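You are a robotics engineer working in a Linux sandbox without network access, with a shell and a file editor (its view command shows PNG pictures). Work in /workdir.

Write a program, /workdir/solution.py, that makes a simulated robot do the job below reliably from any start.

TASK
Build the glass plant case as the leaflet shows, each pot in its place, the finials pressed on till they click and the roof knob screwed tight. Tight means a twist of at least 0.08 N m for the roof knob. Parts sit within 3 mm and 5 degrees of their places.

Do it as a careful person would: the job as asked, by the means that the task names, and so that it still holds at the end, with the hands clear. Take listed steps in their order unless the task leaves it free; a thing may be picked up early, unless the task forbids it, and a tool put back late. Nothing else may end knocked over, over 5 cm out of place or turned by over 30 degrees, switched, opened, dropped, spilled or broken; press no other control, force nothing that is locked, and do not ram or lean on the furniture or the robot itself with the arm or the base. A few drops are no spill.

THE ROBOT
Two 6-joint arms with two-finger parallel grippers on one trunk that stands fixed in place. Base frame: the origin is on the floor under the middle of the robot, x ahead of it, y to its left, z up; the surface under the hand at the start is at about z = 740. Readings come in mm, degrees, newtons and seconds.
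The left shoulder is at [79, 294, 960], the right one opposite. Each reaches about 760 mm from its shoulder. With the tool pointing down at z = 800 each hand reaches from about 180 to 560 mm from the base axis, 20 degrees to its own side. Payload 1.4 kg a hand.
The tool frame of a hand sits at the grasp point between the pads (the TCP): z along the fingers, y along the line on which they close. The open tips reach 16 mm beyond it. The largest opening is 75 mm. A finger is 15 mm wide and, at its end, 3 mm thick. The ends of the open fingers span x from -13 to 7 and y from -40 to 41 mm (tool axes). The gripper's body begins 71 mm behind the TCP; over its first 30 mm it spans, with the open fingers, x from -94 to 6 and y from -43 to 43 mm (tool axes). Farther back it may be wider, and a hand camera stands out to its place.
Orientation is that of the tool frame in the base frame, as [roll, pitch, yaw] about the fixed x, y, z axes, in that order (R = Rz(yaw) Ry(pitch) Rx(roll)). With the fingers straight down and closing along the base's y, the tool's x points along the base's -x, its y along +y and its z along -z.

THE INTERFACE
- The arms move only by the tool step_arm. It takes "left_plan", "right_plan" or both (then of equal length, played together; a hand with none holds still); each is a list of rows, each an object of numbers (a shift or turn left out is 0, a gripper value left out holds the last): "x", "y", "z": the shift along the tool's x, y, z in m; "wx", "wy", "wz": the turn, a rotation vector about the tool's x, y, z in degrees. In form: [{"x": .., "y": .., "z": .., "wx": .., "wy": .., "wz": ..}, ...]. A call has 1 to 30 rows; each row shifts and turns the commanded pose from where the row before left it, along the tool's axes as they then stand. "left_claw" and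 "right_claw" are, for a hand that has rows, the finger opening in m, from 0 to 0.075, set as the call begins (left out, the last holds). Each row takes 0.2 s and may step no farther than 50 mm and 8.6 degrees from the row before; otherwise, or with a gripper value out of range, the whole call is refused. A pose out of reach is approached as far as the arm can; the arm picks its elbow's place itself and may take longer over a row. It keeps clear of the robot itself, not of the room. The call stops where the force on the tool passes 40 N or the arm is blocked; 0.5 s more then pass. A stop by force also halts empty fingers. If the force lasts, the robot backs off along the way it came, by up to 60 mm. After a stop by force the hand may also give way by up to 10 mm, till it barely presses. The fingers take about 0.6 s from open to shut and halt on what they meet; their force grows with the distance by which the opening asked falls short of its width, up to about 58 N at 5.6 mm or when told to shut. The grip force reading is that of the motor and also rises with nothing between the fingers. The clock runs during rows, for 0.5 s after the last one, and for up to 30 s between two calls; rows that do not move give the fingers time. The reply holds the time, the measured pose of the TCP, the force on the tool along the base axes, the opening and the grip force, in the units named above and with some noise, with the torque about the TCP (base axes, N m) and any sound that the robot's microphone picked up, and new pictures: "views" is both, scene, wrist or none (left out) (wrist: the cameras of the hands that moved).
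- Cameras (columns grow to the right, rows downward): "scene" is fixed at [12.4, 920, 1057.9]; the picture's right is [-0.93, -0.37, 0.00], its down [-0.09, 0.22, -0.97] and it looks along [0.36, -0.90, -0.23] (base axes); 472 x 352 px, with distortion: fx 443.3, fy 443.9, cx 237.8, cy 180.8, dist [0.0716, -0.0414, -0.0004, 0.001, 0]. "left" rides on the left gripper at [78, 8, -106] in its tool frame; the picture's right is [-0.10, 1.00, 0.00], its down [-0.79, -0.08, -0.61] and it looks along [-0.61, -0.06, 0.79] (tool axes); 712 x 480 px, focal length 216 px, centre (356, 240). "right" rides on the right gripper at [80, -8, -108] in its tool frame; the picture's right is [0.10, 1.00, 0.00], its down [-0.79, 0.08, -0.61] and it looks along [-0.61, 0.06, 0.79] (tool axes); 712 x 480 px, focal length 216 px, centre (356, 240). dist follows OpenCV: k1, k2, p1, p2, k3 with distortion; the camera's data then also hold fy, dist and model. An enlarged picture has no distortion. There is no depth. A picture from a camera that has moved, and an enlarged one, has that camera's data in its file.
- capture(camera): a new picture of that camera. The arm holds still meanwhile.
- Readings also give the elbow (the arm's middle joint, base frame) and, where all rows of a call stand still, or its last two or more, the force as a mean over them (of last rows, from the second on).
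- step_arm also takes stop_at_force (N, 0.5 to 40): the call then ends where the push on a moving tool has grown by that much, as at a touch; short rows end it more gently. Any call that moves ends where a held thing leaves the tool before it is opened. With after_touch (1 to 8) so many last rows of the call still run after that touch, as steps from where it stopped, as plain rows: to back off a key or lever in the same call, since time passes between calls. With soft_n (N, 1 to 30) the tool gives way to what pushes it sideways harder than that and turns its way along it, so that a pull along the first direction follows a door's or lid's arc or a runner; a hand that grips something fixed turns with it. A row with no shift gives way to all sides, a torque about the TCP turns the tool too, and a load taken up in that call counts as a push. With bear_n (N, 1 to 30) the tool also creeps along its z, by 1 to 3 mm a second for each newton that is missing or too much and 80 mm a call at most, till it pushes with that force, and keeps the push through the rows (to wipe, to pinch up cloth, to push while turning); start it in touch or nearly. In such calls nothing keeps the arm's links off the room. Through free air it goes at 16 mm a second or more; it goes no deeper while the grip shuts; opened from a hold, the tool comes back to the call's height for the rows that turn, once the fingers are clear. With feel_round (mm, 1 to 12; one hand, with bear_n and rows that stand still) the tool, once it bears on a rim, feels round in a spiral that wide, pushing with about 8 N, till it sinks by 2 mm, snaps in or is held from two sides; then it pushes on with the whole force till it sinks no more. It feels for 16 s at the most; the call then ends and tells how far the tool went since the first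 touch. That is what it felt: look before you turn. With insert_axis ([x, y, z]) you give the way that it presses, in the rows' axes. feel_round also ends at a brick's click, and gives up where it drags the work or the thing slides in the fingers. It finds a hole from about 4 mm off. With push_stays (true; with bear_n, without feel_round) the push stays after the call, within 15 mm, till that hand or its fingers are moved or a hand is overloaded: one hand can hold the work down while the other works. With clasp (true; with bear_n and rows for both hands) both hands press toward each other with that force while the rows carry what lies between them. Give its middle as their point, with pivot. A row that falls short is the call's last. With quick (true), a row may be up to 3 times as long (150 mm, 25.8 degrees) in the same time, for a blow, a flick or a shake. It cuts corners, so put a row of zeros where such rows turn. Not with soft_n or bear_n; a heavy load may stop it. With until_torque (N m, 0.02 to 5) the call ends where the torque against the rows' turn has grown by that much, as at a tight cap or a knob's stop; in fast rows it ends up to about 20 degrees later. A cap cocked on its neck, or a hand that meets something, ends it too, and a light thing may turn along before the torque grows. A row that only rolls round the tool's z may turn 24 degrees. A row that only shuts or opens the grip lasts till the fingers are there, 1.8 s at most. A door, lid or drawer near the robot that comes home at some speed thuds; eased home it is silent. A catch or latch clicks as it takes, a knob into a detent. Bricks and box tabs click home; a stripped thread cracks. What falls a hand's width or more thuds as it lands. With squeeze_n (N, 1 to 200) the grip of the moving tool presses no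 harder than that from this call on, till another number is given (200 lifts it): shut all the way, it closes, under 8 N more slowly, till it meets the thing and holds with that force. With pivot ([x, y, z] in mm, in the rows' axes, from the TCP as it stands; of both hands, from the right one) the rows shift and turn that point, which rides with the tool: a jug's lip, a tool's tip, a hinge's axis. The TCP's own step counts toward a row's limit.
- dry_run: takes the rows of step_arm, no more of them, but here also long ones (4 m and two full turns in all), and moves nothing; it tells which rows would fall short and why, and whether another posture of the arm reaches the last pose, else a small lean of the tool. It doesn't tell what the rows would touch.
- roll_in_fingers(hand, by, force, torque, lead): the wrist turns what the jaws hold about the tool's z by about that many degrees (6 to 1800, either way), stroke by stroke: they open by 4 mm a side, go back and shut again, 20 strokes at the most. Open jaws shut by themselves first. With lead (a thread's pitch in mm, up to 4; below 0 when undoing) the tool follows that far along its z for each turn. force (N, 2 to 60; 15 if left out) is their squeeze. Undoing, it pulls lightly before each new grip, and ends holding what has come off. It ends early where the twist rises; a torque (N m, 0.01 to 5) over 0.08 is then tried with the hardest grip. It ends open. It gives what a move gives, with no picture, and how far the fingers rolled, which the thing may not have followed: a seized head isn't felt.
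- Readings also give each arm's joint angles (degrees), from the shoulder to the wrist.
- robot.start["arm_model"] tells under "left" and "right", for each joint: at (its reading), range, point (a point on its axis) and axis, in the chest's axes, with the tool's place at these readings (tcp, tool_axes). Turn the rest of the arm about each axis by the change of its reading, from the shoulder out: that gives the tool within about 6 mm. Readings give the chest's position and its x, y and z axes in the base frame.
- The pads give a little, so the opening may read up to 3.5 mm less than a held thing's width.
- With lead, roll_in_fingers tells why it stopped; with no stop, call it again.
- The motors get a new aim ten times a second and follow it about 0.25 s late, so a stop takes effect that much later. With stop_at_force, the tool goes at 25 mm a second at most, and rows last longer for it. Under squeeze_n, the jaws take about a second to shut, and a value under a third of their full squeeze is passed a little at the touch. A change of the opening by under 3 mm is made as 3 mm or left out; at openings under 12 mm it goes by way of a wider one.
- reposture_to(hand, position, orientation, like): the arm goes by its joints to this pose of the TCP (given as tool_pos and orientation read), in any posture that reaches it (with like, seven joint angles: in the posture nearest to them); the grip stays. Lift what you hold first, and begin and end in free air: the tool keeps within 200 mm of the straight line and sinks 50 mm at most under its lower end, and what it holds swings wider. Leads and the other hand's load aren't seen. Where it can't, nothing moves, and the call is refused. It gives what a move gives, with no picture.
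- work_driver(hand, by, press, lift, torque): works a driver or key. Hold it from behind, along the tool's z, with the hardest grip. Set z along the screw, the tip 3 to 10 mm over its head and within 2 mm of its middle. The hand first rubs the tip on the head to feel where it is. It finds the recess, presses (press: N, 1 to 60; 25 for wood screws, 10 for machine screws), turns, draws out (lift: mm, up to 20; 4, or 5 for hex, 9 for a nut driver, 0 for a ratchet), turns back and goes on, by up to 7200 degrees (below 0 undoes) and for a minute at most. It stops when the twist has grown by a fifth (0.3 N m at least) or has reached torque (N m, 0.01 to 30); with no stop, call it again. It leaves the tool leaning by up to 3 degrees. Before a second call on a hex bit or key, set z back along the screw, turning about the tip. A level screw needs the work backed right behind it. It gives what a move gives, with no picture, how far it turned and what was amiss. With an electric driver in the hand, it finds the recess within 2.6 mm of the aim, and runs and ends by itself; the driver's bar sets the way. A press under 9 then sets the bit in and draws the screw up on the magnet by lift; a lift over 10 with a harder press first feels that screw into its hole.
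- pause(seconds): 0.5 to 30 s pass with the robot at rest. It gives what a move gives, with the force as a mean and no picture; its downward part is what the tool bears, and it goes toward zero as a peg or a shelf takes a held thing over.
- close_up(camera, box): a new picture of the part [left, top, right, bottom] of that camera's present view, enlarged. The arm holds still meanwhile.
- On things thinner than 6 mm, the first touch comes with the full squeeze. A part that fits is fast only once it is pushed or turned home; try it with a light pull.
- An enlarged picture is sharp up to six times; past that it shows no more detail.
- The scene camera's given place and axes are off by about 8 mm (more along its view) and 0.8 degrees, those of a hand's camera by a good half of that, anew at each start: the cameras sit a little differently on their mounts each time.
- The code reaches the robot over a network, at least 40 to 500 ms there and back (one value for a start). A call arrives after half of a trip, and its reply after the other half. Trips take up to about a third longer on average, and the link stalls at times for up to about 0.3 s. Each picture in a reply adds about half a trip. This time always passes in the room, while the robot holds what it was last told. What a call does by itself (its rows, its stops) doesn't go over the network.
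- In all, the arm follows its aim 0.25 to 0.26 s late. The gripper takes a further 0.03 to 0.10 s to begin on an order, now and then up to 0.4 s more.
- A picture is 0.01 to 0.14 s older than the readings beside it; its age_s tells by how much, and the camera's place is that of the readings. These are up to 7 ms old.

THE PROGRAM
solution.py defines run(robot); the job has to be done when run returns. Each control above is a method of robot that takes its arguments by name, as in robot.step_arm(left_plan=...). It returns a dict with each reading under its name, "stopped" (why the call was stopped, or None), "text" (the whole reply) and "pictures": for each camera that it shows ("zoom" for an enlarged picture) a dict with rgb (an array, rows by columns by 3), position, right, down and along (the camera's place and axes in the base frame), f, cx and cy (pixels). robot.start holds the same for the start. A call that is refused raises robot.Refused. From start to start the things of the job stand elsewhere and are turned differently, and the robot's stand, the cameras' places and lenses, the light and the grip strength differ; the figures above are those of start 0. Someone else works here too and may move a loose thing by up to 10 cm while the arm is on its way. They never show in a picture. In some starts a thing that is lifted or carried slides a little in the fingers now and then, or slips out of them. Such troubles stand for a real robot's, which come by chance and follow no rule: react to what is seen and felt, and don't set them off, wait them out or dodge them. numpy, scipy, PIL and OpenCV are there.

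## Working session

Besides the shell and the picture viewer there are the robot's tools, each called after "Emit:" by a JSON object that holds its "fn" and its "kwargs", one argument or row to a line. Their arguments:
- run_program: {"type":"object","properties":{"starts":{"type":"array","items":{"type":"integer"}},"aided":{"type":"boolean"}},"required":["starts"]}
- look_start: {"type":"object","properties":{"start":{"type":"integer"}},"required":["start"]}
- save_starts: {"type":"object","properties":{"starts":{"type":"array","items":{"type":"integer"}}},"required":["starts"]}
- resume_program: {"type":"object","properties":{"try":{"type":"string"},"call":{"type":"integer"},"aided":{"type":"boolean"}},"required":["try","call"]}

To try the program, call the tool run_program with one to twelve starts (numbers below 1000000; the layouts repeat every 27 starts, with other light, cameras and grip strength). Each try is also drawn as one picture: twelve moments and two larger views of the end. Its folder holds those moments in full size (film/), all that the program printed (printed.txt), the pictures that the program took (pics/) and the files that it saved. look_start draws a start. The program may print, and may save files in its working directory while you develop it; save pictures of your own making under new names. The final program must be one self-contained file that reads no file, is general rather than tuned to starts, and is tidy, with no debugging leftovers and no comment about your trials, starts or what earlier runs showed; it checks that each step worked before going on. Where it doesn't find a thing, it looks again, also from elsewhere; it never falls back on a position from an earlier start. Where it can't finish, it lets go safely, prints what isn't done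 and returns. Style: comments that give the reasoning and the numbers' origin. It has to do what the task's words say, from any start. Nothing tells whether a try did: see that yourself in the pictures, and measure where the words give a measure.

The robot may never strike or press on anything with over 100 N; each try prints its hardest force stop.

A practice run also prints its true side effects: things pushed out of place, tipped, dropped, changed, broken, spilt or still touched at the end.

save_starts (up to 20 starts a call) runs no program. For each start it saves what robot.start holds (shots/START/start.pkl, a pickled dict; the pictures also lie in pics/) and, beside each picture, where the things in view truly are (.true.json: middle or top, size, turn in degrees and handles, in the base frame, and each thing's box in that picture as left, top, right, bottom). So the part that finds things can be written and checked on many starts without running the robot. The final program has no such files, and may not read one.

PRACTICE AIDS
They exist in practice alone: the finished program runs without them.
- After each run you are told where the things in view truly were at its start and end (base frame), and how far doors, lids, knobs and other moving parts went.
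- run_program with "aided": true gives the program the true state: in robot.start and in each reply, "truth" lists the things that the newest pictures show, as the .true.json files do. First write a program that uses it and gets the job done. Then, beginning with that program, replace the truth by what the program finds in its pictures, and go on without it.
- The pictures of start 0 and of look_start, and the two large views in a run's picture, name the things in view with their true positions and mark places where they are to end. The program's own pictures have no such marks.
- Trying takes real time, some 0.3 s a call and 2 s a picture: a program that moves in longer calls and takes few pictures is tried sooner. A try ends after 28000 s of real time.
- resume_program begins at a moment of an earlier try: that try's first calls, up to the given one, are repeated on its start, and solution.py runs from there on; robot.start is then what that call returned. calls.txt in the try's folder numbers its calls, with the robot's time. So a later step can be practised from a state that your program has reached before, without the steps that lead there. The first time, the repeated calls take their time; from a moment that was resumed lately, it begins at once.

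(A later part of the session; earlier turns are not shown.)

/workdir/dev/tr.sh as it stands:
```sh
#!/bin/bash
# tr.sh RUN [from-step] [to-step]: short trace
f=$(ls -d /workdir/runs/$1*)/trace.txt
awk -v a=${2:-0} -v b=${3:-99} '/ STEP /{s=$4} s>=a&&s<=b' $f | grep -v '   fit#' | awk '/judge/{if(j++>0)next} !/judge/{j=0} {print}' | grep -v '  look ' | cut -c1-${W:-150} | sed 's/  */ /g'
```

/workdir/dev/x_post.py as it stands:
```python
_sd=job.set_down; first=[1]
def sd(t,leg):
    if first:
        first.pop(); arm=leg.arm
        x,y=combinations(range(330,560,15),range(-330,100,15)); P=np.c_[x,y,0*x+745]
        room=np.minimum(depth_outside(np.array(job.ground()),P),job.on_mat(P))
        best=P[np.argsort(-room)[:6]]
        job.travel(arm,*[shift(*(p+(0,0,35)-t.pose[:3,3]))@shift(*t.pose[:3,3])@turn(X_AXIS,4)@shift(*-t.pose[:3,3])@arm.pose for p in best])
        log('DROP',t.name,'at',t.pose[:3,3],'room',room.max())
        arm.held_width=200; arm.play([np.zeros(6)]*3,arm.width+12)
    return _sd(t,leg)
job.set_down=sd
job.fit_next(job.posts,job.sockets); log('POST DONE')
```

```bash
cd /workdir && python3 dev/cfg.py halt=14 extra=/workdir/dev/x_post.py extra_at=8 && cat dev/cfg.json && cat dev/src/00_head.py dev/src/10_geom.py dev/src/20_kin.py
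```

```text
{"halt": 14, "extra": "/workdir/dev/x_post.py", "extra_at": 8}"""Builds the glass plant case as its leaflet shows."""

import contextlib
import copy
import functools
import itertools

import cv2
import numpy as np
from numpy.linalg import norm
from scipy.optimize import least_squares
from scipy.sparse.csgraph import dijkstra
from scipy.spatial.transform import Rotation


# ---------------------------------------------------------------------------------------------
# Geometry. Lengths are in mm and angles in degrees. A pose is a 4 x 4 matrix, or a stack of them.
# ---------------------------------------------------------------------------------------------

X_AXIS, Y_AXIS, Z_AXIS = np.eye(3)


def shift(x=0.0, y=0.0, z=0.0):
    x, y, z = np.broadcast_arrays(x, y, z)
    T = np.tile(np.eye(4), x.shape + (1, 1))
    T[..., :3, 3] = np.stack([x, y, z], -1)
    return T


def turn(axis, degrees):
    """Rotation about a unit axis through the origin."""
    a = np.radians(np.asarray(degrees, float))[..., None, None]
    K = np.zeros((4, 4))
    K[:3, :3] = np.cross(np.eye(3), axis)
    return np.eye(4) + np.sin(a) * K + (1 - np.cos(a)) * (K @ K)


def flat_pose(x, y, z, yaw):
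    return shift(x, y, z) @ turn(Z_AXIS, yaw)


def inverse(T):
    out = np.zeros_like(T)
    out[..., :3, :3] = np.swapaxes(T[..., :3, :3], -1, -2)
    out[..., :3, 3] = -(out[..., :3, :3] @ T[..., :3, 3:])[..., 0]
    out[..., 3, 3] = 1
    return out


def apply(T, points):
    return np.asarray(points, float) @ np.swapaxes(T[..., :3, :3], -1, -2) + T[..., None, :3, 3]


def place_of(T, point):
    return T[..., :3, :3] @ np.asarray(point, float) + T[..., :3, 3]


def from_vector(v):
    """The pose for a shift v[:3] and a rotation vector v[3:]."""
    v = np.asarray(v, float)
    T = shift(v[..., 0], v[..., 1], v[..., 2])
    T[..., :3, :3] = Rotation.from_rotvec(np.radians(v[..., 3:])).as_matrix()
    return T


def to_vector(T):
    turned = np.degrees(Rotation.from_matrix(T[..., :3, :3]).as_rotvec())
    return np.concatenate([T[..., :3, 3], turned], -1)


def between(A, B, part):
    """The poses that lie the given parts of the straight way from A to B."""
    return A @ from_vector(np.multiply.outer(part, to_vector(inverse(A) @ B)))


def gap(A, B):
    """Distance and angle between two poses."""
    v = to_vector(inverse(A) @ B)
    return norm(v[..., :3], axis=-1), norm(v[..., 3:], axis=-1)


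def raised(T, height):
    return shift(z=height) @ T


def yaw_of(T):
    return bearing(T[..., 0])


def lean_of(T):
    return np.degrees(np.arccos(np.clip(T[..., 2, 2], -1, 1)))


def unit(v):
    v = np.asarray(v, float)
    return v / (norm(v, axis=-1, keepdims=True) + 1e-12)


def wrapped(degrees):
    return (degrees + 180) % 360 - 180


def bearing(way):
    return np.degrees(np.arctan2(way[..., 1], way[..., 0]))


def combinations(*choices):
    return np.array(list(itertools.product(*choices)), float).T


def pointing(point, heading=0.0, tilt=0.0, side=0.0, back=0.0):
    """The tool, `back` mm short of a point: upright with its camera behind it as seen along the
    heading, then with its tips swung ahead by `tilt` and to the left by `side`."""
    return (shift(*point) @ turn(Z_AXIS, heading) @ turn(Y_AXIS, np.negative(tilt)) @ turn(X_AXIS, side)
            @ turn(Y_AXIS, 180) @ shift(z=np.negative(back)))


# A convex solid is a list of planes (nx, ny, nz, d) with n . p + d < 0 inside. All solids have
# the same number of planes, padded by repeats, so that many can be tested at once.
PLANES = 10


def solid(planes):
    return np.resize(np.asarray(planes, float), (PLANES, 4))


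def box(x0, x1, y0, y1, z0, z1):
    (x0, x1), (y0, y1), (z0, z1) = sorted((x0, x1)), sorted((y0, y1)), sorted((z0, z1))
    return solid([[-1, 0, 0, x0], [1, 0, 0, -x1], [0, -1, 0, y0], [0, 1, 0, -y1],
                  [0, 0, -1, z0], [0, 0, 1, -z1]])


def block(half_x, half_y, z0, z1, x=0.0, y=0.0):
    return box(x - half_x, x + half_x, y - half_y, y + half_y, z0, z1)


def walls(outer_x, outer_y, inner_x, inner_y, z0, z1):
    """The four sides of a rectangular ring."""
    return ([box(-outer_x, outer_x, s * inner_y, s * outer_y, z0, z1) for s in (1, -1)]
            + [box(s * inner_x, s * outer_x, -outer_y, outer_y, z0, z1) for s in (1, -1)])


def cone(r0, z0, r1, z1):
    """An eight-sided stand-in for a truncated cone about z, with its corners on the circles."""
    a = np.radians(np.arange(8) * 45.0)
    r0, r1 = r0 * np.cos(np.pi / 8), r1 * np.cos(np.pi / 8)
    slope = (r1 - r0) / (z1 - z0)
    sides = np.c_[np.cos(a), np.sin(a), np.full(8, -slope), np.full(8, slope * z0 - r0)]
    return solid(np.vstack([sides / np.hypot(1, slope), [0, 0, -1, z0], [0, 0, 1, -z1]]))


def bar(a, b, half):
    """A square bar from point a to point b."""
    along = unit(np.subtract(b, a))
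    side = unit(np.cross(along, Z_AXIS if abs(along[2]) < 0.9 else X_AXIS))
    T = shift(*a)
    T[:3, :3] = np.c_[side, np.cross(along, side), along]
    return block(half, half, 0, norm(np.subtract(b, a))) @ inverse(T)


def depth_outside(solids, points):
    """How far each point lies outside the nearest solid (a little less near corners)."""
    if len(solids) == 0:
        return np.full(points.shape[:-1], 1e3)
    flat = np.c_[points.reshape(-1, 3), np.ones(points.size // 3)].astype(np.float32)
    planes = np.swapaxes(solids, 0, 1).astype(np.float32)
    worst = planes[0] @ flat.T
    for plane in planes[1:]:
        np.maximum(worst, plane @ flat.T, out=worst)
    return worst.min(0).reshape(points.shape[:-1])


def hidden(solids, eye, points, grow):
    """Which points the solids, each grown by `grow`, hide from the eye."""
    out = np.zeros(len(points), bool)
    rays = (points - eye).T.astype(np.float32)
    batch = max(1, 20000 // max(len(points), 1))
    for first in range(0, len(solids), batch):
        planes = solids[first:first + batch].astype(np.float32)
        at_eye = (planes[..., :3] @ eye.astype(np.float32) + planes[..., 3] - grow)[..., None]
        rate = planes[..., :3] @ rays
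        crossing = -at_eye / np.where(np.abs(rate) < 1e-6, 1e-6, rate)
        enters = np.where(rate <= -1e-6, crossing, 0).max(1)
        leaves = np.where(rate > -1e-6, crossing, 1).min(1)
        out |= (enters < np.minimum(leaves, 1)).any(0)
    return out


# An edge is kept as sample points, each a row (x, y, z, and the edge's direction there).

def line(a, b, step=4.0):
    a, b = np.asarray(a, float), np.asarray(b, float)
    length = norm(b - a)
    count = max(2, int(round(length / step)))
    margin = min(0.15, 1.0 / length)  # corners are left out: their gradient has no one direction
    part = margin + (1 - 2 * margin) * (np.arange(count) + 0.5) / count
    return np.c_[a + part[:, None] * (b - a), np.tile(unit(b - a), (count, 1))]


def outline(corners, step=4.0):
    return np.vstack([line(a, b, step) for a, b in zip(corners, np.roll(corners, -1, 0))])


CORNERS = ((1, 1), (-1, 1), (-1, -1), (1, -1))


def rectangle(half_x, half_y, z, step=4.0, x=0.0, y=0.0):
    return outline([(x + a * half_x, y + b * half_y, z) for a, b in CORNERS], step)


def uprights(half_x, half_y, z0, z1, step=4.0):
    return np.vstack([line((a * half_x, b * half_y, z0), (a * half_x, b * half_y, z1), step)
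                      for a, b in CORNERS])


def circle(radius, z, count=24, x=0.0, y=0.0):
    a = np.arange(count) * 2 * np.pi / count
    c, s = np.cos(a), np.sin(a)
    return np.c_[x + radius * c, y + radius * s, np.full(count, z), -s, c, 0 * c]


class Turned:
    """A surface turned about z from the profile [(r, z), ...], whose outline depends on the eye."""

    def __init__(self, profile, step=1.5):
        points = np.array(profile, float)
        ways = unit(np.diff(points, axis=0))
        flanks = [line((*a, 0), (*b, 0), step) for a, b in zip(points, points[1:]) if a[1] != b[1]]
        self.flanks = np.vstack(flanks)[:, [0, 1, 3, 4]]
        rims = [(circle(r, z, max(8, round(5 * r / step))), [*before, *after])
                for (r, z), before, after in zip(points[1:], ways, ways[1:])
                if before[0] * after[1] > before[1] * after[0]]  # a hollow corner is never an outline
        self.rims = np.vstack([np.zeros((0, 10))]
                              + [np.c_[rim, np.tile(sides, (len(rim), 1))] for rim, sides in rims])

    def outline(self, eye):
        """Edge samples where the line of sight grazes a flank, or a rim between a flank that
        faces the eye and one that faces away."""
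        x, y, z = self.rims[:, :3].T
        outwards = (x * (eye[0] - x) + y * (eye[1] - y)) / np.hypot(x, y)
        faces = self.rims[:, [7, 9]] * outwards[:, None] > self.rims[:, [6, 8]] * (eye[2] - z)[:, None]
        rows = [self.rims[faces[:, 0] != faces[:, 1], :6]]
        r, z, dr, dz = self.flanks.T
        cosine = (r + dr / dz * (eye[2] - z)) / max(np.hypot(eye[0], eye[1]), 1e-6)
        for side in (1, -1):
            a = np.arctan2(eye[1], eye[0]) + side * np.arccos(np.clip(cosine, -1, 1))
            c, s = np.cos(a), np.sin(a)
            rows.append(np.c_[r * c, r * s, z, dr * c, dr * s, dz][np.abs(cosine) < 0.97])
        return np.vstack(rows)


def moved_edges(T, edges):
    return np.c_[apply(T, edges[:, :3]), edges[:, 3:] @ T[:3, :3].T]


class Rods:
    """Round bars along some lines."""

    def __init__(self, lines, radius):
        self.axes, self.radius = np.vstack(lines), radius

    def outline(self, eye):
        aside = self.radius * unit(np.cross(self.axes[:, 3:], self.axes[:, :3] - eye))
        return np.vstack([self.axes + np.c_[side * aside, 0 * aside] for side in (1, -1)])


# ---------------------------------------------------------------------------------------------
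# The arm's kinematics, and the difference between where it is read and where it is
# ---------------------------------------------------------------------------------------------

class Kinematics:
    """Joints 2 to 4 are parallel and the axes of 5 and 6 meet, so the inverse has a closed form."""

    HOME = np.array([0.0, 0.0, 0.0, 0.0, 90.0, 0.0])  # stretched straight up, facing ahead

    def __init__(self, model, chest):
        real = [i for i, axis in enumerate(model["axis"]) if norm(axis) > 0.5]
        self.limits = np.array(model["range"])[real]
        self.zero = np.array(model["at"])[real]
        self.axes = unit(np.array(model["axis"])[real])
        self.points = np.array(model["point"])[real] + chest
        self.tool = shift(*np.add(model["tcp"], chest))
        self.tool[:3, :3] = Rotation.from_matrix(np.array(model["tool_axes"]).T).as_matrix()
        # Restate the model at HOME, where every axis lies along an axis of the base.
        links = self.links(self.HOME)
        self.axes = np.round([link[:3, :3] @ axis for link, axis in zip(links, self.axes)])
        self.points = np.array([place_of(link, p) for link, p in zip(links, self.points)])
        self.tool = links[-1] @ self.tool
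        self.tool[:3, :3] = np.round(self.tool[:3, :3])
        self.zero = self.HOME
        self.base = self.points[0, :2]
        self.points[:, 1] = self.base[1]
        self.points[4:] = (self.points[5, 0], self.base[1], self.points[4, 2])

    def links(self, q):
        """How each link has moved from the model's posture."""
        q = np.asarray(q, float)
        out, T = [], np.eye(4)
        for i, (axis, point) in enumerate(zip(self.axes, self.points)):
            step = turn(axis, q[..., i] - self.zero[i])
            step[..., :3, 3] = point - step[..., :3, :3] @ point
            T = T @ step
            out.append(T)
        return out

    def forward(self, q):
        return self.links(q)[-1] @ self.tool

    def joints_for(self, T):
        """Joint angles for tool poses, elbow up. Out of reach, the elbow's angle falls below
        its straight value, which `slack` then reports."""
        shoulder, elbow, fourth, wrist = self.points[1:5]
        moved = T @ inverse(self.tool)
        centre = place_of(moved, wrist)
        out_x, out_y = centre[..., 0] - self.base[0], centre[..., 1] - self.base[1]
        heading = np.degrees(np.arctan2(out_y, out_x))
        R = turn(Z_AXIS, -heading) @ moved  # = Ry(pitch) Rx(side) Rz(roll)
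        pitch = np.arctan2(R[..., 0, 2], R[..., 2, 2]) % (2 * np.pi)
        side = -np.degrees(np.arcsin(np.clip(R[..., 1, 2], -1, 1)))
        roll = np.degrees(np.arctan2(R[..., 1, 0], R[..., 1, 1]))
        hand_x, _, hand_z = wrist - fourth
        far = (np.hypot(out_x, out_y) + self.base[0] - shoulder[0]
               - hand_x * np.cos(pitch) - hand_z * np.sin(pitch))
        high = centre[..., 2] - shoulder[2] + hand_x * np.sin(pitch) - hand_z * np.cos(pitch)
        upper, lower = elbow - shoulder, fourth - elbow
        a, b = norm(upper), norm(lower)
        cosine = (far ** 2 + high ** 2 - a * a - b * b) / (2 * a * b)
        bend = np.arccos(np.clip(cosine, -1, 1))
        q2 = np.arctan2(far, high) - np.arctan2(b * np.sin(bend), a + b * np.cos(bend))
        q3 = bend - np.arctan2(lower[0], lower[2]) - np.maximum(cosine - 1, 0)
        return np.stack([heading * self.axes[0, 2], np.degrees(q2), np.degrees(q3),
                         np.degrees(pitch - q2 - q3), self.HOME[4] + side * self.axes[4, 0],
                         roll * self.axes[5, 2]], -1)

    def slack(self, q):
        """Degrees left to the nearest limit. The elbow is straight at 14, where the arm can no
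        longer move outwards, so its limit is taken at 24."""
        low = np.maximum(self.limits[:, 0], [-180, -180, 24, -180, -180, -180])
        return np.minimum(q - low, self.limits[:, 1] - q).min(-1)

    def gravity(self, q):
        """Rough torques (N m) on the joints from the arm's weight, with guessed masses (kg).
        Only their pattern matters: the give per N m is fitted."""
        links = self.links(q)
        p, tool = self.points, self.tool
        masses = [(1, 1.4, (p[1] + p[2]) / 2), (2, 1.0, (p[2] + p[3]) / 2), (3, 0.45, p[3]),
                  (4, 0.4, p[4]), (5, 0.7, place_of(tool, (-40, 0, -90)))]
        torques = np.zeros(np.shape(q))
        for j in range(1, 6):
            axis, pivot = links[j][..., :3, :3] @ self.axes[j], place_of(links[j], p[j])
            for link, mass, centre in masses:
                if link >= j:
                    lever = place_of(links[link], centre) - pivot
                    turning = lever[..., 0] * axis[..., 1] - lever[..., 1] * axis[..., 0]
                    torques[..., j] += mass * 9.81e-3 * turning
        return torques


class ArmModel:
    """True joint angle = reading + offset + give x gravity torque + play on gravity's side.
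    The arm's foot and the hand camera's mount are each a little off as well."""

    OFFSET, GIVE, PLAY, FOOT, MOUNT = (slice(i, i + 6) for i in range(0, 30, 6))
    # What is expected before anything is seen: the brief's "2 to 6 degrees" shared among the
    # joints, and its 5 mm and half a degree for the camera.
    SPREAD = np.array([3, 3, 3, 3, 3, 3] + [0.01, 0.06, 0.1, 0.5, 0.6, 0.6]
                      + [0.01, 0.01, 0.01, 0.15, 0.15, 0.01] + [5, 5, 5, 0.8, 0.8, 0.5]
                      + [4, 4, 7, 0.4, 0.4, 0.4])

    def __init__(self, kinematics, mount):
        self.kin = kinematics
        self.given_mount = mount
        self.errors = np.zeros(len(self.SPREAD))

    def mount(self):
        return self.given_mount @ from_vector(self.errors[self.MOUNT])

    def foot(self):
        centre = shift(*self.kin.points[1])
        return centre @ from_vector(self.errors[self.FOOT]) @ inverse(centre)

    def joint_errors(self, q):
        torque, e = self.kin.gravity(q), self.errors
        return e[self.OFFSET] + e[self.GIVE] * torque + e[self.PLAY] * np.tanh(torque / 0.1)

    def true_pose(self, q):
        return self.foot() @ self.kin.forward(q + self.joint_errors(q))

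    def joints_for(self, T):
        """The joint readings at which the tool truly has the pose T."""
        true = self.kin.joints_for(inverse(self.foot()) @ T)
        return true - self.joint_errors(true - self.errors[self.OFFSET])
```

Emit:
{"fn": "run_program", "kwargs": {
  "starts": [108,112,114,118]
}}

```text
start 108: the program ran to its end; ended at 449 s after 253 calls; force stops 0; side effects: none; picture: runs/065_start108/film.png
truly, at the start (base frame, mm): case plinth middle [496.0, 80.0, 752.0], turned 24.0 degrees; pot grid middle [286.0, 249.0, 758.0], turned -98.0 degrees; orange thumb pot middle [206.0, 394.0, 773.0], turned -180.0 degrees; blue thumb pot middle [338.0, 504.0, 773.0], turned 42.0 degrees; yellow thumb pot middle [442.0, 477.0, 773.0], turned -97.0 degrees; white thumb pot middle [279.0, 395.0, 773.0], turned 50.0 degrees; corner post middle [348.0, -360.0, 819.0], turned -93.0 degrees; corner post middle [394.0, -362.0, 819.0], turned -93.0 degrees; corner post middle [440.0, -365.0, 819.0], turned -93.0 degrees; corner post middle [486.0, -368.0, 819.0], turned -93.0 degrees; short pane middle [379.0, 348.0, 799.0], turned -95.0 degrees; short pane middle [415.0, 345.0, 799.0], turned -95.0 degrees; long pane middle [450.0, 342.0, 799.0], turned -95.0 degrees; long pane middle [486.0, 338.0, 799.0], turned -95.0 degrees; top frame middle [348.0, -180.0, 745.0], turned -87.0 degrees; glazed roof middle [577.0, -247.0, 775.0], turned 85.0 degrees
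truly, at the end (base frame, mm): case plinth middle [343.0, 47.0, 752.0], turned -1.0 degrees; pot grid middle [343.0, 48.0, 764.0], turned 179.0 degrees; orange thumb pot middle [307.0, 69.0, 779.0], turned -162.0 degrees; blue thumb pot middle [380.0, 68.0, 779.0], turned -15.0 degrees; yellow thumb pot middle [306.0, 26.0, 779.0], turned 26.0 degrees; white thumb pot middle [380.0, 25.0, 779.0], turned -85.0 degrees; corner post middle [423.0, 101.0, 821.0], turned 178.0 degrees; corner post middle [394.0, -362.0, 819.0], turned -93.0 degrees; corner post middle [440.0, -365.0, 819.0], turned -93.0 degrees; corner post middle [486.0, -368.0, 819.0], turned -93.0 degrees; short pane middle [379.0, 348.0, 799.0], turned -95.0 degrees; short pane middle [415.0, 345.0, 799.0], turned -95.0 degrees; long pane middle [450.0, 342.0, 799.0], turned -95.0 degrees; long pane middle [486.0, 338.0, 799.0], turned -95.0 degrees; top frame middle [348.0, -180.0, 745.0], turned -87.0 degrees; glazed roof middle [577.0, -247.0, 775.0], turned 85.0 degrees
reached step 8 calls 253 real 464 cpu 59

start 112: the program ran to its end; ended at 571 s after 350 calls; force stops 0; side effects: none; picture: runs/065_start112/film.png
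truly, at the start (base frame, mm): case plinth middle [537.0, 69.0, 752.0], turned -41.0 degrees; pot grid middle [377.0, 344.0, 758.0], turned 21.0 degrees; orange thumb pot middle [645.0, 505.0, 773.0], turned 19.0 degrees; blue thumb pot middle [361.0, 463.0, 773.0], turned -173.0 degrees; yellow thumb pot middle [324.0, 181.0, 773.0], turned 20.0 degrees; white thumb pot middle [429.0, 549.0, 773.0], turned -4.0 degrees; corner post middle [456.0, -308.0, 819.0], turned -94.0 degrees; corner post middle [501.0, -312.0, 819.0], turned -94.0 degrees; corner post middle [547.0, -315.0, 819.0], turned -94.0 degrees; corner post middle [593.0, -318.0, 819.0], turned -94.0 degrees; short pane middle [531.0, 361.0, 799.0], turned -96.0 degrees; short pane middle [566.0, 358.0, 799.0], turned -96.0 degrees; long pane middle [602.0, 354.0, 799.0], turned -96.0 degrees; long pane middle [638.0, 350.0, 799.0], turned -96.0 degrees; top frame middle [324.0, -92.0, 745.0], turned -94.0 degrees; glazed roof middle [523.0, -139.0, 775.0], turned 2.0 degrees
truly, at the end (base frame, mm): case plinth middle [398.0, 72.0, 752.0], turned -4.0 degrees; pot grid middle [400.0, 73.0, 764.0], turned -4.0 degrees; orange thumb pot middle [364.0, 96.0, 779.0], turned 46.0 degrees; blue thumb pot middle [436.0, 91.0, 779.0], turned -68.0 degrees; yellow thumb pot middle [361.0, 53.0, 779.0], turned 65.0 degrees; white thumb pot middle [433.0, 49.0, 779.0], turned -7.0 degrees; corner post middle [482.0, 121.0, 821.0], turned 175.0 degrees; corner post middle [501.0, -312.0, 819.0], turned -94.0 degrees; corner post middle [547.0, -315.0, 819.0], turned -94.0 degrees; corner post middle [593.0, -318.0, 819.0], turned -94.0 degrees; short pane middle [531.0, 361.0, 799.0], turned -96.0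 degrees; short pane middle [566.0, 358.0, 799.0], turned -96.0 degrees; long pane middle [602.0, 354.0, 799.0], turned -96.0 degrees; long pane middle [638.0, 350.0, 799.0], turned -96.0 degrees; top frame middle [644.0, -200.0, 745.0], turned 165.0 degrees; glazed roof middle [583.0, -48.0, 775.0], turned 0.0 degrees
reached step 8 calls 350 real 548 cpu 78

start 114: the program ran to its end; ended at 505 s after 263 calls; force stops 0; side effects: none; picture: runs/065_start114/film.png
truly, at the start (base frame, mm): case plinth middle [567.0, 74.0, 752.0], turned 175.0 degrees; pot grid middle [310.0, 321.0, 758.0], turned -73.0 degrees; orange thumb pot middle [352.0, 145.0, 773.0], turned 4.0 degrees; blue thumb pot middle [417.0, 161.0, 773.0], turned -50.0 degrees; yellow thumb pot middle [455.0, 580.0, 773.0], turned 8.0 degrees; white thumb pot middle [348.0, 533.0, 773.0], turned 19.0 degrees; corner post middle [394.0, -325.0, 819.0], turned -76.0 degrees; corner post middle [439.0, -314.0, 819.0], turned -76.0 degrees; corner post middle [483.0, -302.0, 819.0], turned -76.0 degrees; corner post middle [528.0, -291.0, 819.0], turned -76.0 degrees; short pane middle [433.0, 413.0, 799.0], turned -92.0 degrees; short pane middle [469.0, 412.0, 799.0], turned -92.0 degrees; long pane middle [505.0, 411.0, 799.0], turned -92.0 degrees; long pane middle [541.0, 410.0, 799.0], turned -92.0 degrees; top frame middle [371.0, -56.0, 745.0], turned -90.0 degrees; glazed roof middle [535.0, -117.0, 775.0], turned -12.0 degrees
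truly, at the end (base frame, mm): case plinth middle [405.0, 34.0, 752.0], turned -161.0 degrees; pot grid middle [405.0, 34.0, 764.0], turned -161.0 degrees; orange thumb pot middle [447.0, 24.0, 779.0], turned 25.0 degrees; blue thumb pot middle [378.0, 1.0, 779.0], turned 108.0 degrees; yellow thumb pot middle [431.0, 65.0, 779.0], turned -154.0 degrees; white thumb pot middle [364.0, 41.0, 779.0], turned -105.0 degrees; corner post middle [462.0, 112.0, 821.0], turned 19.0 degrees; corner post middle [439.0, -314.0, 819.0], turned -76.0 degrees; corner post middle [483.0, -302.0, 819.0], turned -76.0 degrees; corner post middle [528.0, -291.0, 819.0], turned -76.0 degrees; short pane middle [433.0, 413.0, 799.0], turned -92.0 degrees; short pane middle [469.0, 412.0, 799.0], turned -92.0 degrees; long pane middle [505.0, 411.0, 799.0], turned -92.0 degrees; long pane middle [541.0, 410.0, 799.0], turned -92.0 degrees; top frame middle [649.0, 349.0, 745.0], turned -90.0 degrees; glazed roof middle [535.0, -117.0, 775.0], turned -12.0 degrees
reached step 8 calls 263 real 488 cpu 62

start 118: the program ran to its end; ended at 431 s after 229 calls; force stops 0; side effects: none; picture: runs/065_start118/film.png
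truly, at the start (base frame, mm): case plinth middle [351.0, 90.0, 752.0], turned 172.0 degrees; pot grid middle [360.0, 279.0, 758.0], turned 89.0 degrees; orange thumb pot middle [262.0, 314.0, 773.0], turned 158.0 degrees; blue thumb pot middle [393.0, 440.0, 773.0], turned -126.0 degrees; yellow thumb pot middle [312.0, 505.0, 773.0], turned 17.0 degrees; white thumb pot middle [271.0, 390.0, 773.0], turned 20.0 degrees; corner post middle [426.0, -336.0, 819.0], turned -89.0 degrees; corner post middle [472.0, -335.0, 819.0], turned -89.0 degrees; corner post middle [518.0, -335.0, 819.0], turned -89.0 degrees; corner post middle [564.0, -334.0, 819.0], turned -89.0 degrees; short pane middle [470.0, 327.0, 799.0], turned -102.0 degrees; short pane middle [505.0, 320.0, 799.0], turned -102.0 degrees; long pane middle [541.0, 312.0, 799.0], turned -102.0 degrees; long pane middle [576.0, 305.0, 799.0], turned -102.0 degrees; top frame middle [314.0, -139.0, 745.0], turned -98.0 degrees; glazed roof middle [489.0, -174.0, 775.0], turned 116.0 degrees
truly, at the end (base frame, mm): case plinth middle [351.0, 90.0, 752.0], turned 172.0 degrees; pot grid middle [351.0, 90.0, 764.0], turned -8.0 degrees; orange thumb pot middle [318.0, 118.0, 779.0], turned -162.0 degrees; blue thumb pot middle [390.0, 107.0, 779.0], turned -113.0 degrees; yellow thumb pot middle [312.0, 73.0, 779.0], turned -61.0 degrees; white thumb pot middle [384.0, 64.0, 779.0], turned -77.0 degrees; corner post middle [438.0, 133.0, 821.0], turned 81.0 degrees; corner post middle [472.0, -335.0, 819.0], turned -89.0 degrees; corner post middle [518.0, -335.0, 819.0], turned -89.0 degrees; corner post middle [564.0, -334.0, 819.0], turned -89.0 degrees; short pane middle [470.0, 327.0, 799.0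], turned -102.0 degrees; short pane middle [505.0, 320.0, 799.0], turned -102.0 degrees; long pane middle [541.0, 312.0, 799.0], turned -102.0 degrees; long pane middle [576.0, 305.0, 799.0], turned -102.0 degrees; top frame middle [314.0, -139.0, 745.0], turned -98.0 degrees; glazed roof middle [489.0, -174.0, 775.0], turned 116.0 degrees
reached step 8 calls 229 real 444 cpu 50
```

```bash
cd /workdir && for s in 108 112 114 118; do echo == $s; W=140 dev/tr.sh 065_start$s 8 9 | head -40; done 2>&1 | cut -c1-150 | head -150
```

```text
== 108
[200 395s] STEP 8 the posts
[200 395s] leg post right from [ 353. -364. 857.] lean 36 to [431. 99. 859.] lean 36 plinth
[203 399s] judge post stand 0.88 [ 421.7 -367.32 741.87] [0.33 0.33 0.33]
[210 410s] DROP post at [553.01 43.93 778.03] room 105.24002075195312
[211 411s] TROUBLE the right hand lost its load
[220 421s] judge post 0.85 [551.46 36.78 749.47] [0.33 0.33 0.33]
[220 421s] find post True [546. -37.]
[220 422s] leg post right from [548. -8. 758.] lean 46 to [ 253. -169. 785.] lean 44 table
[222 424s] judge post 0.78 [550.92 37.56 749.8 ] [0.33 0.33 0.33]
[232 438s] lowered h 1.8 lag 5.8 F [0.5 0. 4.8]
[234 441s] leg post left from [ 253. -159. 852.] lean 24 to [431. 99. 859.] lean 24 plinth
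[237 445s] judge post 0.84 [ 257.4 -154.76 741.53] [0.33 0.33 0.33]
[250 461s] lowered h -0.6 lag 6.2 F [-1.5 -1.1 13.9]
[253 464s] POST DONE
== 112
[279 458s] STEP 8 the posts
[279 458s] leg post right from [ 455. -306. 857.] lean 46 to [480. 123. 859.] lean 46 plinth
[281 462s] judge post stand 0.78 [ 524.75 -312.83 740.18] [0.33 0.33 0.33]
[290 475s] DROP post at [358.54 -90.9 778.3 ] room 79.25285339355469
[291 475s] TROUBLE the right hand lost its load
[294 478s] judge post 0.46 [309.12 15.94 746.65] [0.33 0.33 0.33]
[296 481s] judge post 0.74 [359.92 -92.67 749.27] [0.33 0.33 0.33]
[296 481s] find post True [286. -86.]
[296 483s] leg post left from [325. -90. 758.] lean 0 to [366. 302. 758.] lean 0 table
[299 488s] judge post 0.85 [358.89 -93.3 749.96] [0.33 0.33 0.33]
[312 501s] lowered h -0.1 lag 4.5 F [-1.6 0.8 20.8]
[314 504s] leg post left from [366. 295. 759.] lean 31 to [319. 539. 782.] lean 59 table
[316 507s] judge post 0.94 [365.68 336.22 749.56] [0.33 0.33 0.33]
[326 522s] lowered h 2.0 lag 6.7 F [-0.6 -1.6 8.2]
[328 524s] leg post left from [319. 550. 852.] lean 12 to [480. 123. 859.] lean 12 plinth
[330 527s] judge post 0.70 [321.43 557.5 742.21] [0.33 0.33 0.33]
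[347 545s] lowered h 0.7 lag 6.2 F [ 1.7 -0.9 13.1]
[350 548s] POST DONE
== 114
[225 434s] STEP 8 the posts
[225 435s] leg post right from [ 401. -329. 857.] lean 36 to [471. 107. 859.] lean 36 plinth
[228 439s] judge post stand 0.87 [ 467.06 -313.07 741.33] [0.33 0.33 0.33]
[235 448s] DROP post at [ 372.41 -134.69 780.14] room 67.0791015625
[236 449s] TROUBLE the right hand lost its load
[241 454s] judge post 0.89 [ 370.42 -136.2 741.2 ] [0.33 0.33 0.33]
[241 456s] find post True [ 370. -136.]
[241 456s] leg post left from [ 370. -136. 852.] lean 24 to [471. 107. 859.] lean 24 plinth
[244 461s] judge post 0.87 [ 371.59 -135.99 742.04] [0.33 0.33 0.33]
[260 484s] lowered h -0.6 lag 4.2 F [-3.5 -0.3 9.7]
[263 488s] POST DONE
== 118
[158 346s] STEP 8 the posts
[158 346s] leg post right from [ 429. -331. 857.] lean 36 to [433. 140. 859.] lean 36 plinth
[161 352s] judge post stand 0.78 [ 497.63 -330.1 742.57] [0.33 0.33 0.33]
[170 364s] DROP post at [507.76 13.94 779.43] room 73.627197265625
[171 365s] TROUBLE the right hand lost its load
[176 370s] judge post 0.47 [593.36 86.97 742.11] [0.33 0.33 0.33]
[176 371s] find post True [428. -0.]
[176 373s] leg post left from [461. 6. 759.] lean 25 to [259. 297. 759.] lean 25 table
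[179 379s] judge post 0.74 [501.7 13.79 749.46] [0.33 0.33 0.33]
[189 393s] lowered h -1.5 lag 3.8 F [-4.2 5.6 36.5]
[191 397s] leg post left from [252. 368. 759.] lean 31 to [292. 491. 852.] lean 59 table
[193 401s] judge post 0.87 [260.63 257.02 749.25] [0.33 0.33 0.33]
[203 414s] lowered h 2.5 lag 7.2 F [-1.2 -1.3 8.9]
[205 417s] leg post left from [292. 502. 852.] lean 12 to [433. 140. 859.] lean 12 plinth
[207 419s] judge post 0.79 [291.52 510.54 741.7 ] [0.33 0.33 0.33]
[207 419s] leg post left from [291. 510. 852.] lean 0 to [433. 140. 859.] lean 0 plinth
[209 421s] judge post 0.87 [292.17 509.81 742.46] [0.33 0.33 0.33]
[226 440s] lowered h 1.1 lag 7.6 F [ 1.7 -2.5 13.2]
[229 444s] POST DONE
```

```bash
cd /workdir && cp -r dev/src dev/src_v10 && cat dev/src/30_parts.py dev/src/35_kinds.py
```

```text
# ---------------------------------------------------------------------------------------------
# The parts and the hand. Sizes were measured in close-up pictures. A part's origin is the middle
# of its foot, with z up and x along its long side.
# ---------------------------------------------------------------------------------------------

TABLE = 740.0


class Shape:
    """Edges to see a thing by, and solids to keep clear of; `opaque` are those that hide edges.
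    `turned` and `rods` are rounded pieces, whose outline depends on the eye."""

    def __init__(self, edges, solids, turned=None, opaque=None, rods=None):
        self.edges = np.vstack([np.zeros((0, 6)), *edges])
        self.solids = np.array(solids)
        self.opaque = self.solids if opaque is None else np.reshape(opaque, (-1, PLANES, 4))
        self.turned, self.rods = turned, rods
        points = np.vstack([self.edges[:, :3], turned.rims[:, :3]]) if turned else self.edges[:, :3]
        low, high = points.min(0), points.max(0)
        self.middle = (low + high) / 2
        self.bounds = box(*np.transpose([low - 1, high + 1]).ravel())
        self.filling = combinations(*(np.linspace(a, b, 2 + int((b - a) / 20)) for a, b in zip(low, high))).T
        self.radius = norm(points - self.middle, axis=1).max()
        self.hull = points[np.unique((points / 8).round(), axis=0, return_index=True)[1]]

    def edges_from(self, eye):
        """The edges that face the eye. The solids are shrunk, since the edges lie on them."""
        edges = np.vstack([self.edges] + [piece.outline(eye) for piece in (self.turned, self.rods) if piece])
        return edges[~hidden(self.opaque, eye, edges[:, :3], -0.12)]


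class Group:
    """Several shapes, each at its pose, that are looked for as one."""

    def __init__(self, members):
        self.members = members
        self.opaque = np.concatenate([shape.opaque @ inverse(T) for shape, T in members])

    def edges_from(self, eye):
        edges = np.vstack([moved_edges(T, shape.edges_from(place_of(inverse(T), eye)))
                           for shape, T in self.members])
        return edges[~hidden(self.opaque, eye, edges[:, :3], -0.12)] if self.members[1:] else edges


def slab_edges(half_x, half_y, z0, z1):
    return [rectangle(half_x, half_y, z1), rectangle(half_x, half_y, z0, 8),
            uprights(half_x, half_y, z0, z1)]


SOCKETS = [(80 * a, 55 * b) for a, b in CORNERS]
GRID_HOLES = [(36 * a, 22 * b) for a, b in CORNERS]


def plinth_shape():
    edges = slab_edges(98, 73, 0, 24) + [rectangle(71.2, 46.1, 24), rectangle(71.2, 46.1, 6, 7)]
    edges += [rectangle(6.26, 6.26, 24, 2.5, x, y) for x, y in SOCKETS]
    return Shape(edges, walls(98, 73, 71.2, 46.1, 0, 24) + [block(98, 73, 0, 6)])


def grid_shape():
    edges = [rectangle(69.5, 44.5, 14), rectangle(69.5, 44.5, 11, 10), rectangle(2.8, 16, 36, 3),
             uprights(2.8, 16, 14, 36)] + [circle(17, 14, 24, x, y) for x, y in GRID_HOLES]
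    return Shape(edges, [block(69.5, 44.5, 11, 14), block(2.8, 16, 14, 36)])


def pot_shape():
    """The plant's leaves spread as wide as the rim and hide the inside."""
    body = [cone(14, 0, 17.4, 28.9), cone(19, 28.9, 19, 38.5)]
    return Shape([circle(19, 38.5, 40), circle(16.8, 38.5, 30)], body + [cone(15, 38, 15, 66)],
                 Turned([(0, 0), (12.4, 0), (14, 1.6), (17.4, 28.9), (19, 28.9), (19, 38.5)], 1.6),
                 opaque=body + [cone(17, 44, 14, 56)])


def post_shape():
    edges = [uprights(8, 8, 17, 127), uprights(6, 6, 2, 17, 3), rectangle(6, 6, 0, 3)]
    opaque = [block(4, 4, 17, 127), block(6, 6, 0, 17), cone(2.95, 127, 2.95, 145)]
    for a, b in CORNERS:
        edges += [line((8 * a, 1.95 * b, 17), (8 * a, 1.95 * b, 120), 8),
                  line((1.95 * a, 8 * b, 17), (1.95 * a, 8 * b, 120), 8),
                  rectangle(2.3, 2.3, 127, 1.5, 5.7 * a, 5.7 * b),
                  line((8 * a, 1.95 * b, 17), (8 * a, 8 * b, 17), 1.5),
                  line((1.95 * a, 8 * b, 17), (8 * a, 8 * b, 17), 1.5)]
        opaque += [box(1.95 * a, 8 * a, 1.95 * b, 8 * b, 17, 120),
                   box(3.4 * a, 8 * a, 3.4 * b, 8 * b, 120, 127)]
    return Shape(edges, [block(8, 8, 0, 127), block(3, 3, 127, 148)],
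                 Turned([(2.95, 127), (2.95, 145), (1.2, 148), (0, 148)]), opaque)


def pane_shape(half):
    inner = half - 4.5  # the glass has a red-brown border
    edges = [rectangle(half, 1.5, 108, 3), rectangle(half, 1.5, 0, 6), uprights(half, 1.5, 0, 108),
             uprights(inner, 1.5, 4.5, 103.5, 6)]
    edges += [line((-inner, y, z), (inner, y, z), 6) for y in (1.5, -1.5) for z in (4.5, 103.5)]
    # In the hand a pane is seen edge on, and only its corners tell where it is in its own plane.
    edges += [line((x, -1.4, z), (x, 1.4, z), 0.35) for x in (half, -half) for z in (0, 108)]
    border = [block(half, 1.5, 103.5, 108), block(half, 1.5, 0, 4.5)]
    border += [box(s * half, s * inner, -1.5, 1.5, 0, 108) for s in (1, -1)]
    return Shape(edges, [block(half, 1.5, 0, 108)], opaque=border)


def frame_shape():
    edges = slab_edges(92, 67, 0, 10) + [rectangle(67.9, 42.9, 10), rectangle(67.9, 42.9, 0, 8)]
    return Shape(edges + [circle(3.5, 10, 12, x, y) for x, y in SOCKETS],
                 walls(92, 67, 67.9, 42.9, 0, 10))


def roof_shape():
    edges = [rectangle(72, 47, 10, 7), rectangle(72, 47, 7, 12), rectangle(63, 38, 10),
             rectangle(10, 10, 62.5, 2), uprights(9.8, 9.8, 49, 62.5, 2), circle(2.05, 70.2, 16)]
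    rim, hub = walls(72, 47, 63, 38, 7, 10), block(9.8, 9.8, 45, 62.5)
    ribs = [((60.4 * a, 38.2 * b, 14.5), (13 * a, 11.8 * b, 44.5)) for a, b in CORNERS]
    slopes = np.array([[38, 0, 56, -3120], [-38, 0, 56, -3120], [0, 38, 31, -1890], [0, -38, 31, -1890],
                       [0, 0, -1, 0], [0, 0, 1, -47], [1, 0, 0, -72], [-1, 0, 0, -72],
                       [0, 1, 0, -47], [0, -1, 0, -47]], float)
    glass = solid(slopes / norm(slopes[:, :3], axis=1, keepdims=True))
    return Shape(edges, [block(72, 47, 7, 10), glass, hub, block(3, 3, 62, 70)],
                 Turned([(2.8, 62.5), (2.8, 68.9), (2.05, 70.2), (0, 70.2)]),
                 rim + [bar(*rib, 1.4) for rib in ribs] + [hub], Rods([line(*rib) for rib in ribs], 2.25))


def turned_shape(profile):
    solids = [cone(*a, *b) for a, b in zip(profile, profile[1:]) if a[1] < b[1]]
    return Shape([], solids, Turned([(0, 0), *profile, (0, profile[-1][1])], 1.0))


SLOTS = (-54, -18, 18, 54)  # in the rack: two for the short panes, then two for the long ones


def rack_shape():
    slots = [rectangle(52.5 if y < 0 else 77.5, 2.1, 25, y=y) for y in SLOTS]
    return Shape(slab_edges(86, 70, 0, 25) + slots, [block(86, 70, 0, 25)])


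def stand_shape():
    return Shape(slab_edges(90, 30, 0, 22), [block(90, 30, 0, 22)])


def easel_shape():
    """The leaflet's board, which leans back by 30 degrees."""
    edges = [line((0, -210, 3), (0, 210, 3), 14)] + [line((0, y, 3), (75, y, 133)) for y in (210, -210)]
    body = solid([[-0.866, 0, 0.5, -1.5], [0, 1, 0, -210], [0, -1, 0, -210], [0, 0, 1, -265],
                  [1, 0, 0, -190], [0, 0, -1, 0]])
    return Shape(edges, [body])


# Cross-sections of a finger from its tip back: z, x of its back, thickness. Its front is at x = 6.3.
FINGER = np.array([(15.5, -6, 2.8), (-12, -28, 7.6), (-42, -58, 20), (-62, -90, 30), (-73, -90, 30)])


def finger_shape(width):
    """The fingers' edges that the hand's own camera sees, in the tool frame."""
    edges = np.vstack([line((6.2, 2.66, 14.7), (6.2, 7.52, -12.2), 1.7),
                       line((6.2, 7.52, -12.2), (6.2, 20.06, -42), 2.5),
                       line((6.2, 0.05, 14.7), (-5.8, 0.05, 15), 1.3),
                       line((-5.8, 0.05, 15), (-28, 0.38, -12), 2.5),
                       line((6.2, 0.3, 14.7), (6.2, 2.6, 14.7), 0.7)])
    edges[:, 1] += width / 2
    return Shape([edges, edges * [1, -1, 1, 1, -1, 1]], [], opaque=[])


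def hand_solids(width):
    """What the hand hides from its own camera."""
    solids = [box(-94, 8, -50, 50, -101, -71), block(30, 30, -200, -100, x=-44)]
    for (z0, x0, u0), (z1, x1, u1) in zip(FINGER, FINGER[1:]):
        back, thick = (x1 - x0) / (z1 - z0), (u1 - u0) / (z1 - z0)
        for s in (1, -1):
            planes = np.array([[1, 0, 0, -6.3], [-1, 0, back, x0 - back * z0], [0, -s, 0, width / 2],
                               [0, s, -thick, thick * z0 - u0 - width / 2], [0, 0, 1, -z0], [0, 0, -1, z1]])
            solids.append(solid(planes / norm(planes[:, :3], axis=1, keepdims=True)))
    return np.array(solids)


@functools.cache
def hand_spheres(width, camera):
    """Rows (x, y, z, radius) that fill the fingers, the gripper's body, the wrist and the camera.
    They grow away from the fingertips, by what a turn of 2 degrees would move them."""
    rows, z = [], 14.0
    while z > -70:
        back, thick = (np.interp(-z, -FINGER[:, 0], FINGER[:, k]) for k in (1, 2))
        r = thick / 2
        for x in np.linspace(6.3 - r, back + r, int((6.3 - back) / max(1.5 * r, 3)) + 1):
            rows += [(x, s * (width / 2 + r), z, r) for s in (1, -1)]
        z -= max(1.4 * r, 3)
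    rows += [(x, y, -86, 16) for x in np.linspace(-80, -8, 5) for y in np.linspace(-40, 40, 5)]
    rows += [(-88, y, -60, 12) for y in (-30, -10, 10, 30)]  # the fingers' heels
    rows += [(-44, 0, z, 36) for z in (-120, -150, -180)] + [(-85, 0, -135, 25)]
    rows += [(camera[0] + 6, camera[1], camera[2] - 8, 16)]
    rows = np.array(rows + [(x, camera[1], -125, 10) for x in (0, 18, 36, 54)])
    rows[:, 3] += 0.035 * np.hypot(rows[:, 0], rows[:, 2] - 10)
    return rows


def pinches(point, below, tilts, headings=(0,)):
    """Tool poses that pinch a point, with the lowest corner of the fingertips `below` mm under it."""
    heading, tilt = combinations(headings, tilts)
    t = np.radians(tilt)
    return pointing(point, heading, tilt, back=15.5 - (below - 6.2 * np.abs(np.sin(t))) / np.cos(t))


class Kind:
    """How things of one shape are found and held.

    fold:    how many times the shape repeats round its z
    width:   what is between the fingers
    back:    from how far off the fingers come, to start clear of it
    grips:   tool poses in its frame with which it can be set in its place
    rough:   further grips, only good for bringing it to a better spot or for turning it
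    stances: how it may lie on the table, the usual way first
    """

    def __init__(self, shape, fold, width=0, back=0, grips=(), rough=(), stances=(np.eye(4),), brass=False):
        self.shape, self.fold, self.width, self.back = shape, fold, width, back
        self.spins = turn(Z_AXIS, np.arange(fold) * 360 / fold)
        self.exact = sum(map(len, grips))
        self.grips = np.concatenate([np.zeros((0, 4, 4)), *grips, *rough])
        self.openings = max(width, 6) + np.where(np.arange(len(self.grips)) < self.exact, 14, 28)
        slant = np.abs(self.grips[:, 2, 1])  # of the line on which the fingers close, to its z
        self.level, self.askew = slant < 0.25, (slant >= 0.25) & (slant < 0.85)
        self.stances, self.brass = stances, brass

    @property
    def sparse(self):
        """The same with fewer ways to hold it, for quick estimates."""
        other = copy.copy(self)
        other.spins, other.grips = thinned(self.spins, 12), self.grips[:self.exact]
        other.level, other.askew = self.level[:self.exact], self.askew[:self.exact]
        return other


def lying(shape, height, lean=90):
    """The stance of a thing on its side, with its top towards +x and its origin at this height."""
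    return shift(-shape.middle[2], 0, height) @ turn(Y_AXIS, lean)


def toppled_grips(stance, z, below, tilts=(-31, -15, 0, 20, 35, 46, 52), headings=(0, 180)):
    """Grips at a point of the axis of a thing that has fallen over. A hand that leans far towards
    its foot can stand it up; the others can lay it down in a better direction for that."""
    return inverse(stance) @ pinches(place_of(stance, (0, 0, z)), below, tilts, headings)


ASKEW = np.add.outer((0, 180), (0, 25, -25, 50, -50)).ravel()  # headings along a lying thing and askew to it


def finial_kind():
    """A finial lies on its side and ends upright, so the hand's two tilts add up to a right angle.
    It is held as deep as the mat and the frame allow, or the least slide would lose it."""
    shape = turned_shape([(7.3, 0), (7.3, 12.9), (4.5, 16), (6.4, 20.1), (6.2, 21.7), (1, 29)])
    stance = lying(shape, 7.3)
    high, low, middle = apply(stance, [(0, 0, z) for z in (9.4, 8.6, 7)])  # on its collar
    grips = [pinches(high, 6.4, (-31,)), pinches(low, 6.4, (45, 50), (180,))]
    tilts = (-30, -15, 0, 20, 35, 46, 52)
    rough = [pinches(middle, 6.2, tilts, ASKEW)]
    # End on, the pads must cover its point with their lowest corner.
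    rough += [turn(Z_AXIS, heading) @ shift(x=0.08 * np.array(tilts)) @ pinches((0, 0, 7.3), 6.2, tilts)
              for heading in (72, 90, 108, 252, 270, 288)]
    grips, rough = ([inverse(stance) @ grip for grip in some] for some in (grips, rough))
    grips.append(pinches((0, 0, 10), 6.5, (-15, 0, 15, 30)))
    return Kind(shape, 24, 14.6, 30, grips, rough, (stance, np.eye(4)), brass=True)


def pot_kind():
    shape = pot_shape()
    fallen = lying(shape, 13.5, 79.6)  # on its foot's edge and its rim's
    return Kind(shape, 24, 38, 52, [pinches((0, 0, 33.5), 7, (-15, 0, 15, 30))],
                [pinches((0, 0, 33.5), 8, (40, 48, 54, 59)), toppled_grips(fallen, 31, 10, headings=ASKEW)], (np.eye(4), fallen))


def post_kind():
    """With its camera over a post the hand could not see the post's foot, so it leans little that
    way. One that has fallen is first stood up on the mat, where that needs no exact aim."""
    shape = post_shape()
    fallen = lying(shape, 8)
    rough = [toppled_grips(fallen, z, 5.5, (-31, -15, 0, 25, 46), ASKEW) for z in (35, 105)]
    return Kind(shape, 4, 16, 62, [pointing((0, 0, 112), 0, (-12, 0, 12, 24, 36, 46, 56))], rough, (np.eye(4), fallen))


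def knob_kind():
    shape = turned_shape([(7, 0), (7, 9), (12.9, 13.3), (12.9, 22.4), (11.5, 24.5), (1, 29.3)])
    fallen = lying(shape, 12.9)
    rough = [pinches((0, 0, 18), 8, (0, 47, 52, 55)), toppled_grips(fallen, 17, 8, headings=range(0, 360, 15))]
    return Kind(shape, 24, 26, 32, [pinches((0, 0, 18), 8, (15, 30, 40))], rough, (np.eye(4), fallen), brass=True)


TILTS = (-30, -15, 0, 15, 30, 44)  # beyond these, the camera or the wrist would touch the table
PLINTH = Kind(plinth_shape(), 2, 26.9, 24,
              [pinches((x, 59.5, 17), 7, TILTS[1:5], (0, 180)) for x in range(-56, 57, 14)]
              + [pinches((84.5, y, 17), 7, TILTS[1:5], (90, 270)) for y in range(-32, 33, 16)])
GRID = Kind(grid_shape(), 2, 5.6, 30, [pinches((0, y, 27), 10, np.arange(-30, 46, 7.5), (90,)) for y in (0, -6)])
# A pane is held deep, since the arm can't point down far out when it is high up. At other tilts
# than these, the fingers or the camera would meet a post.
LONG_PANE = Kind(pane_shape(75.5), 2, 3, 62, [pointing((-4, 0, 74), 0, (13, 19, 25, 30))])
SHORT_PANE = Kind(pane_shape(50.5), 2, 3, 62, [pointing((-4, 0, 74), 0, (23, 27))])
FRAME = Kind(frame_shape(), 2, 24.1, 22,
             [pinches((0, 55, 5), 3.5, TILTS, (0, 180)), pinches((80, 0, 5), 3.5, TILTS, (90, 270))])
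ROOF = Kind(roof_shape(), 2, 20, 34, [pinches((0, 0, 56), 6, TILTS, (0, 90))],
            [pinches((0, 0, 56), 6, (52, 58, 63), (0, 45, 90, 135))])
FINIAL, KNOB, POT, POST = finial_kind(), knob_kind(), pot_kind(), post_kind()
STAND, RACK = Kind(stand_shape(), 2), Kind(rack_shape(), 1)
EASEL = Kind(easel_shape(), 1)

# Shares of red, green and blue in the pictures.
BRASS = (0.51, 0.37, 0.12)
POT_COLOURS = {"orange": (0.58, 0.28, 0.14), "blue": (0.19, 0.32, 0.49),
               "yellow": (0.50, 0.39, 0.11), "white": (0.35, 0.34, 0.31)}
```

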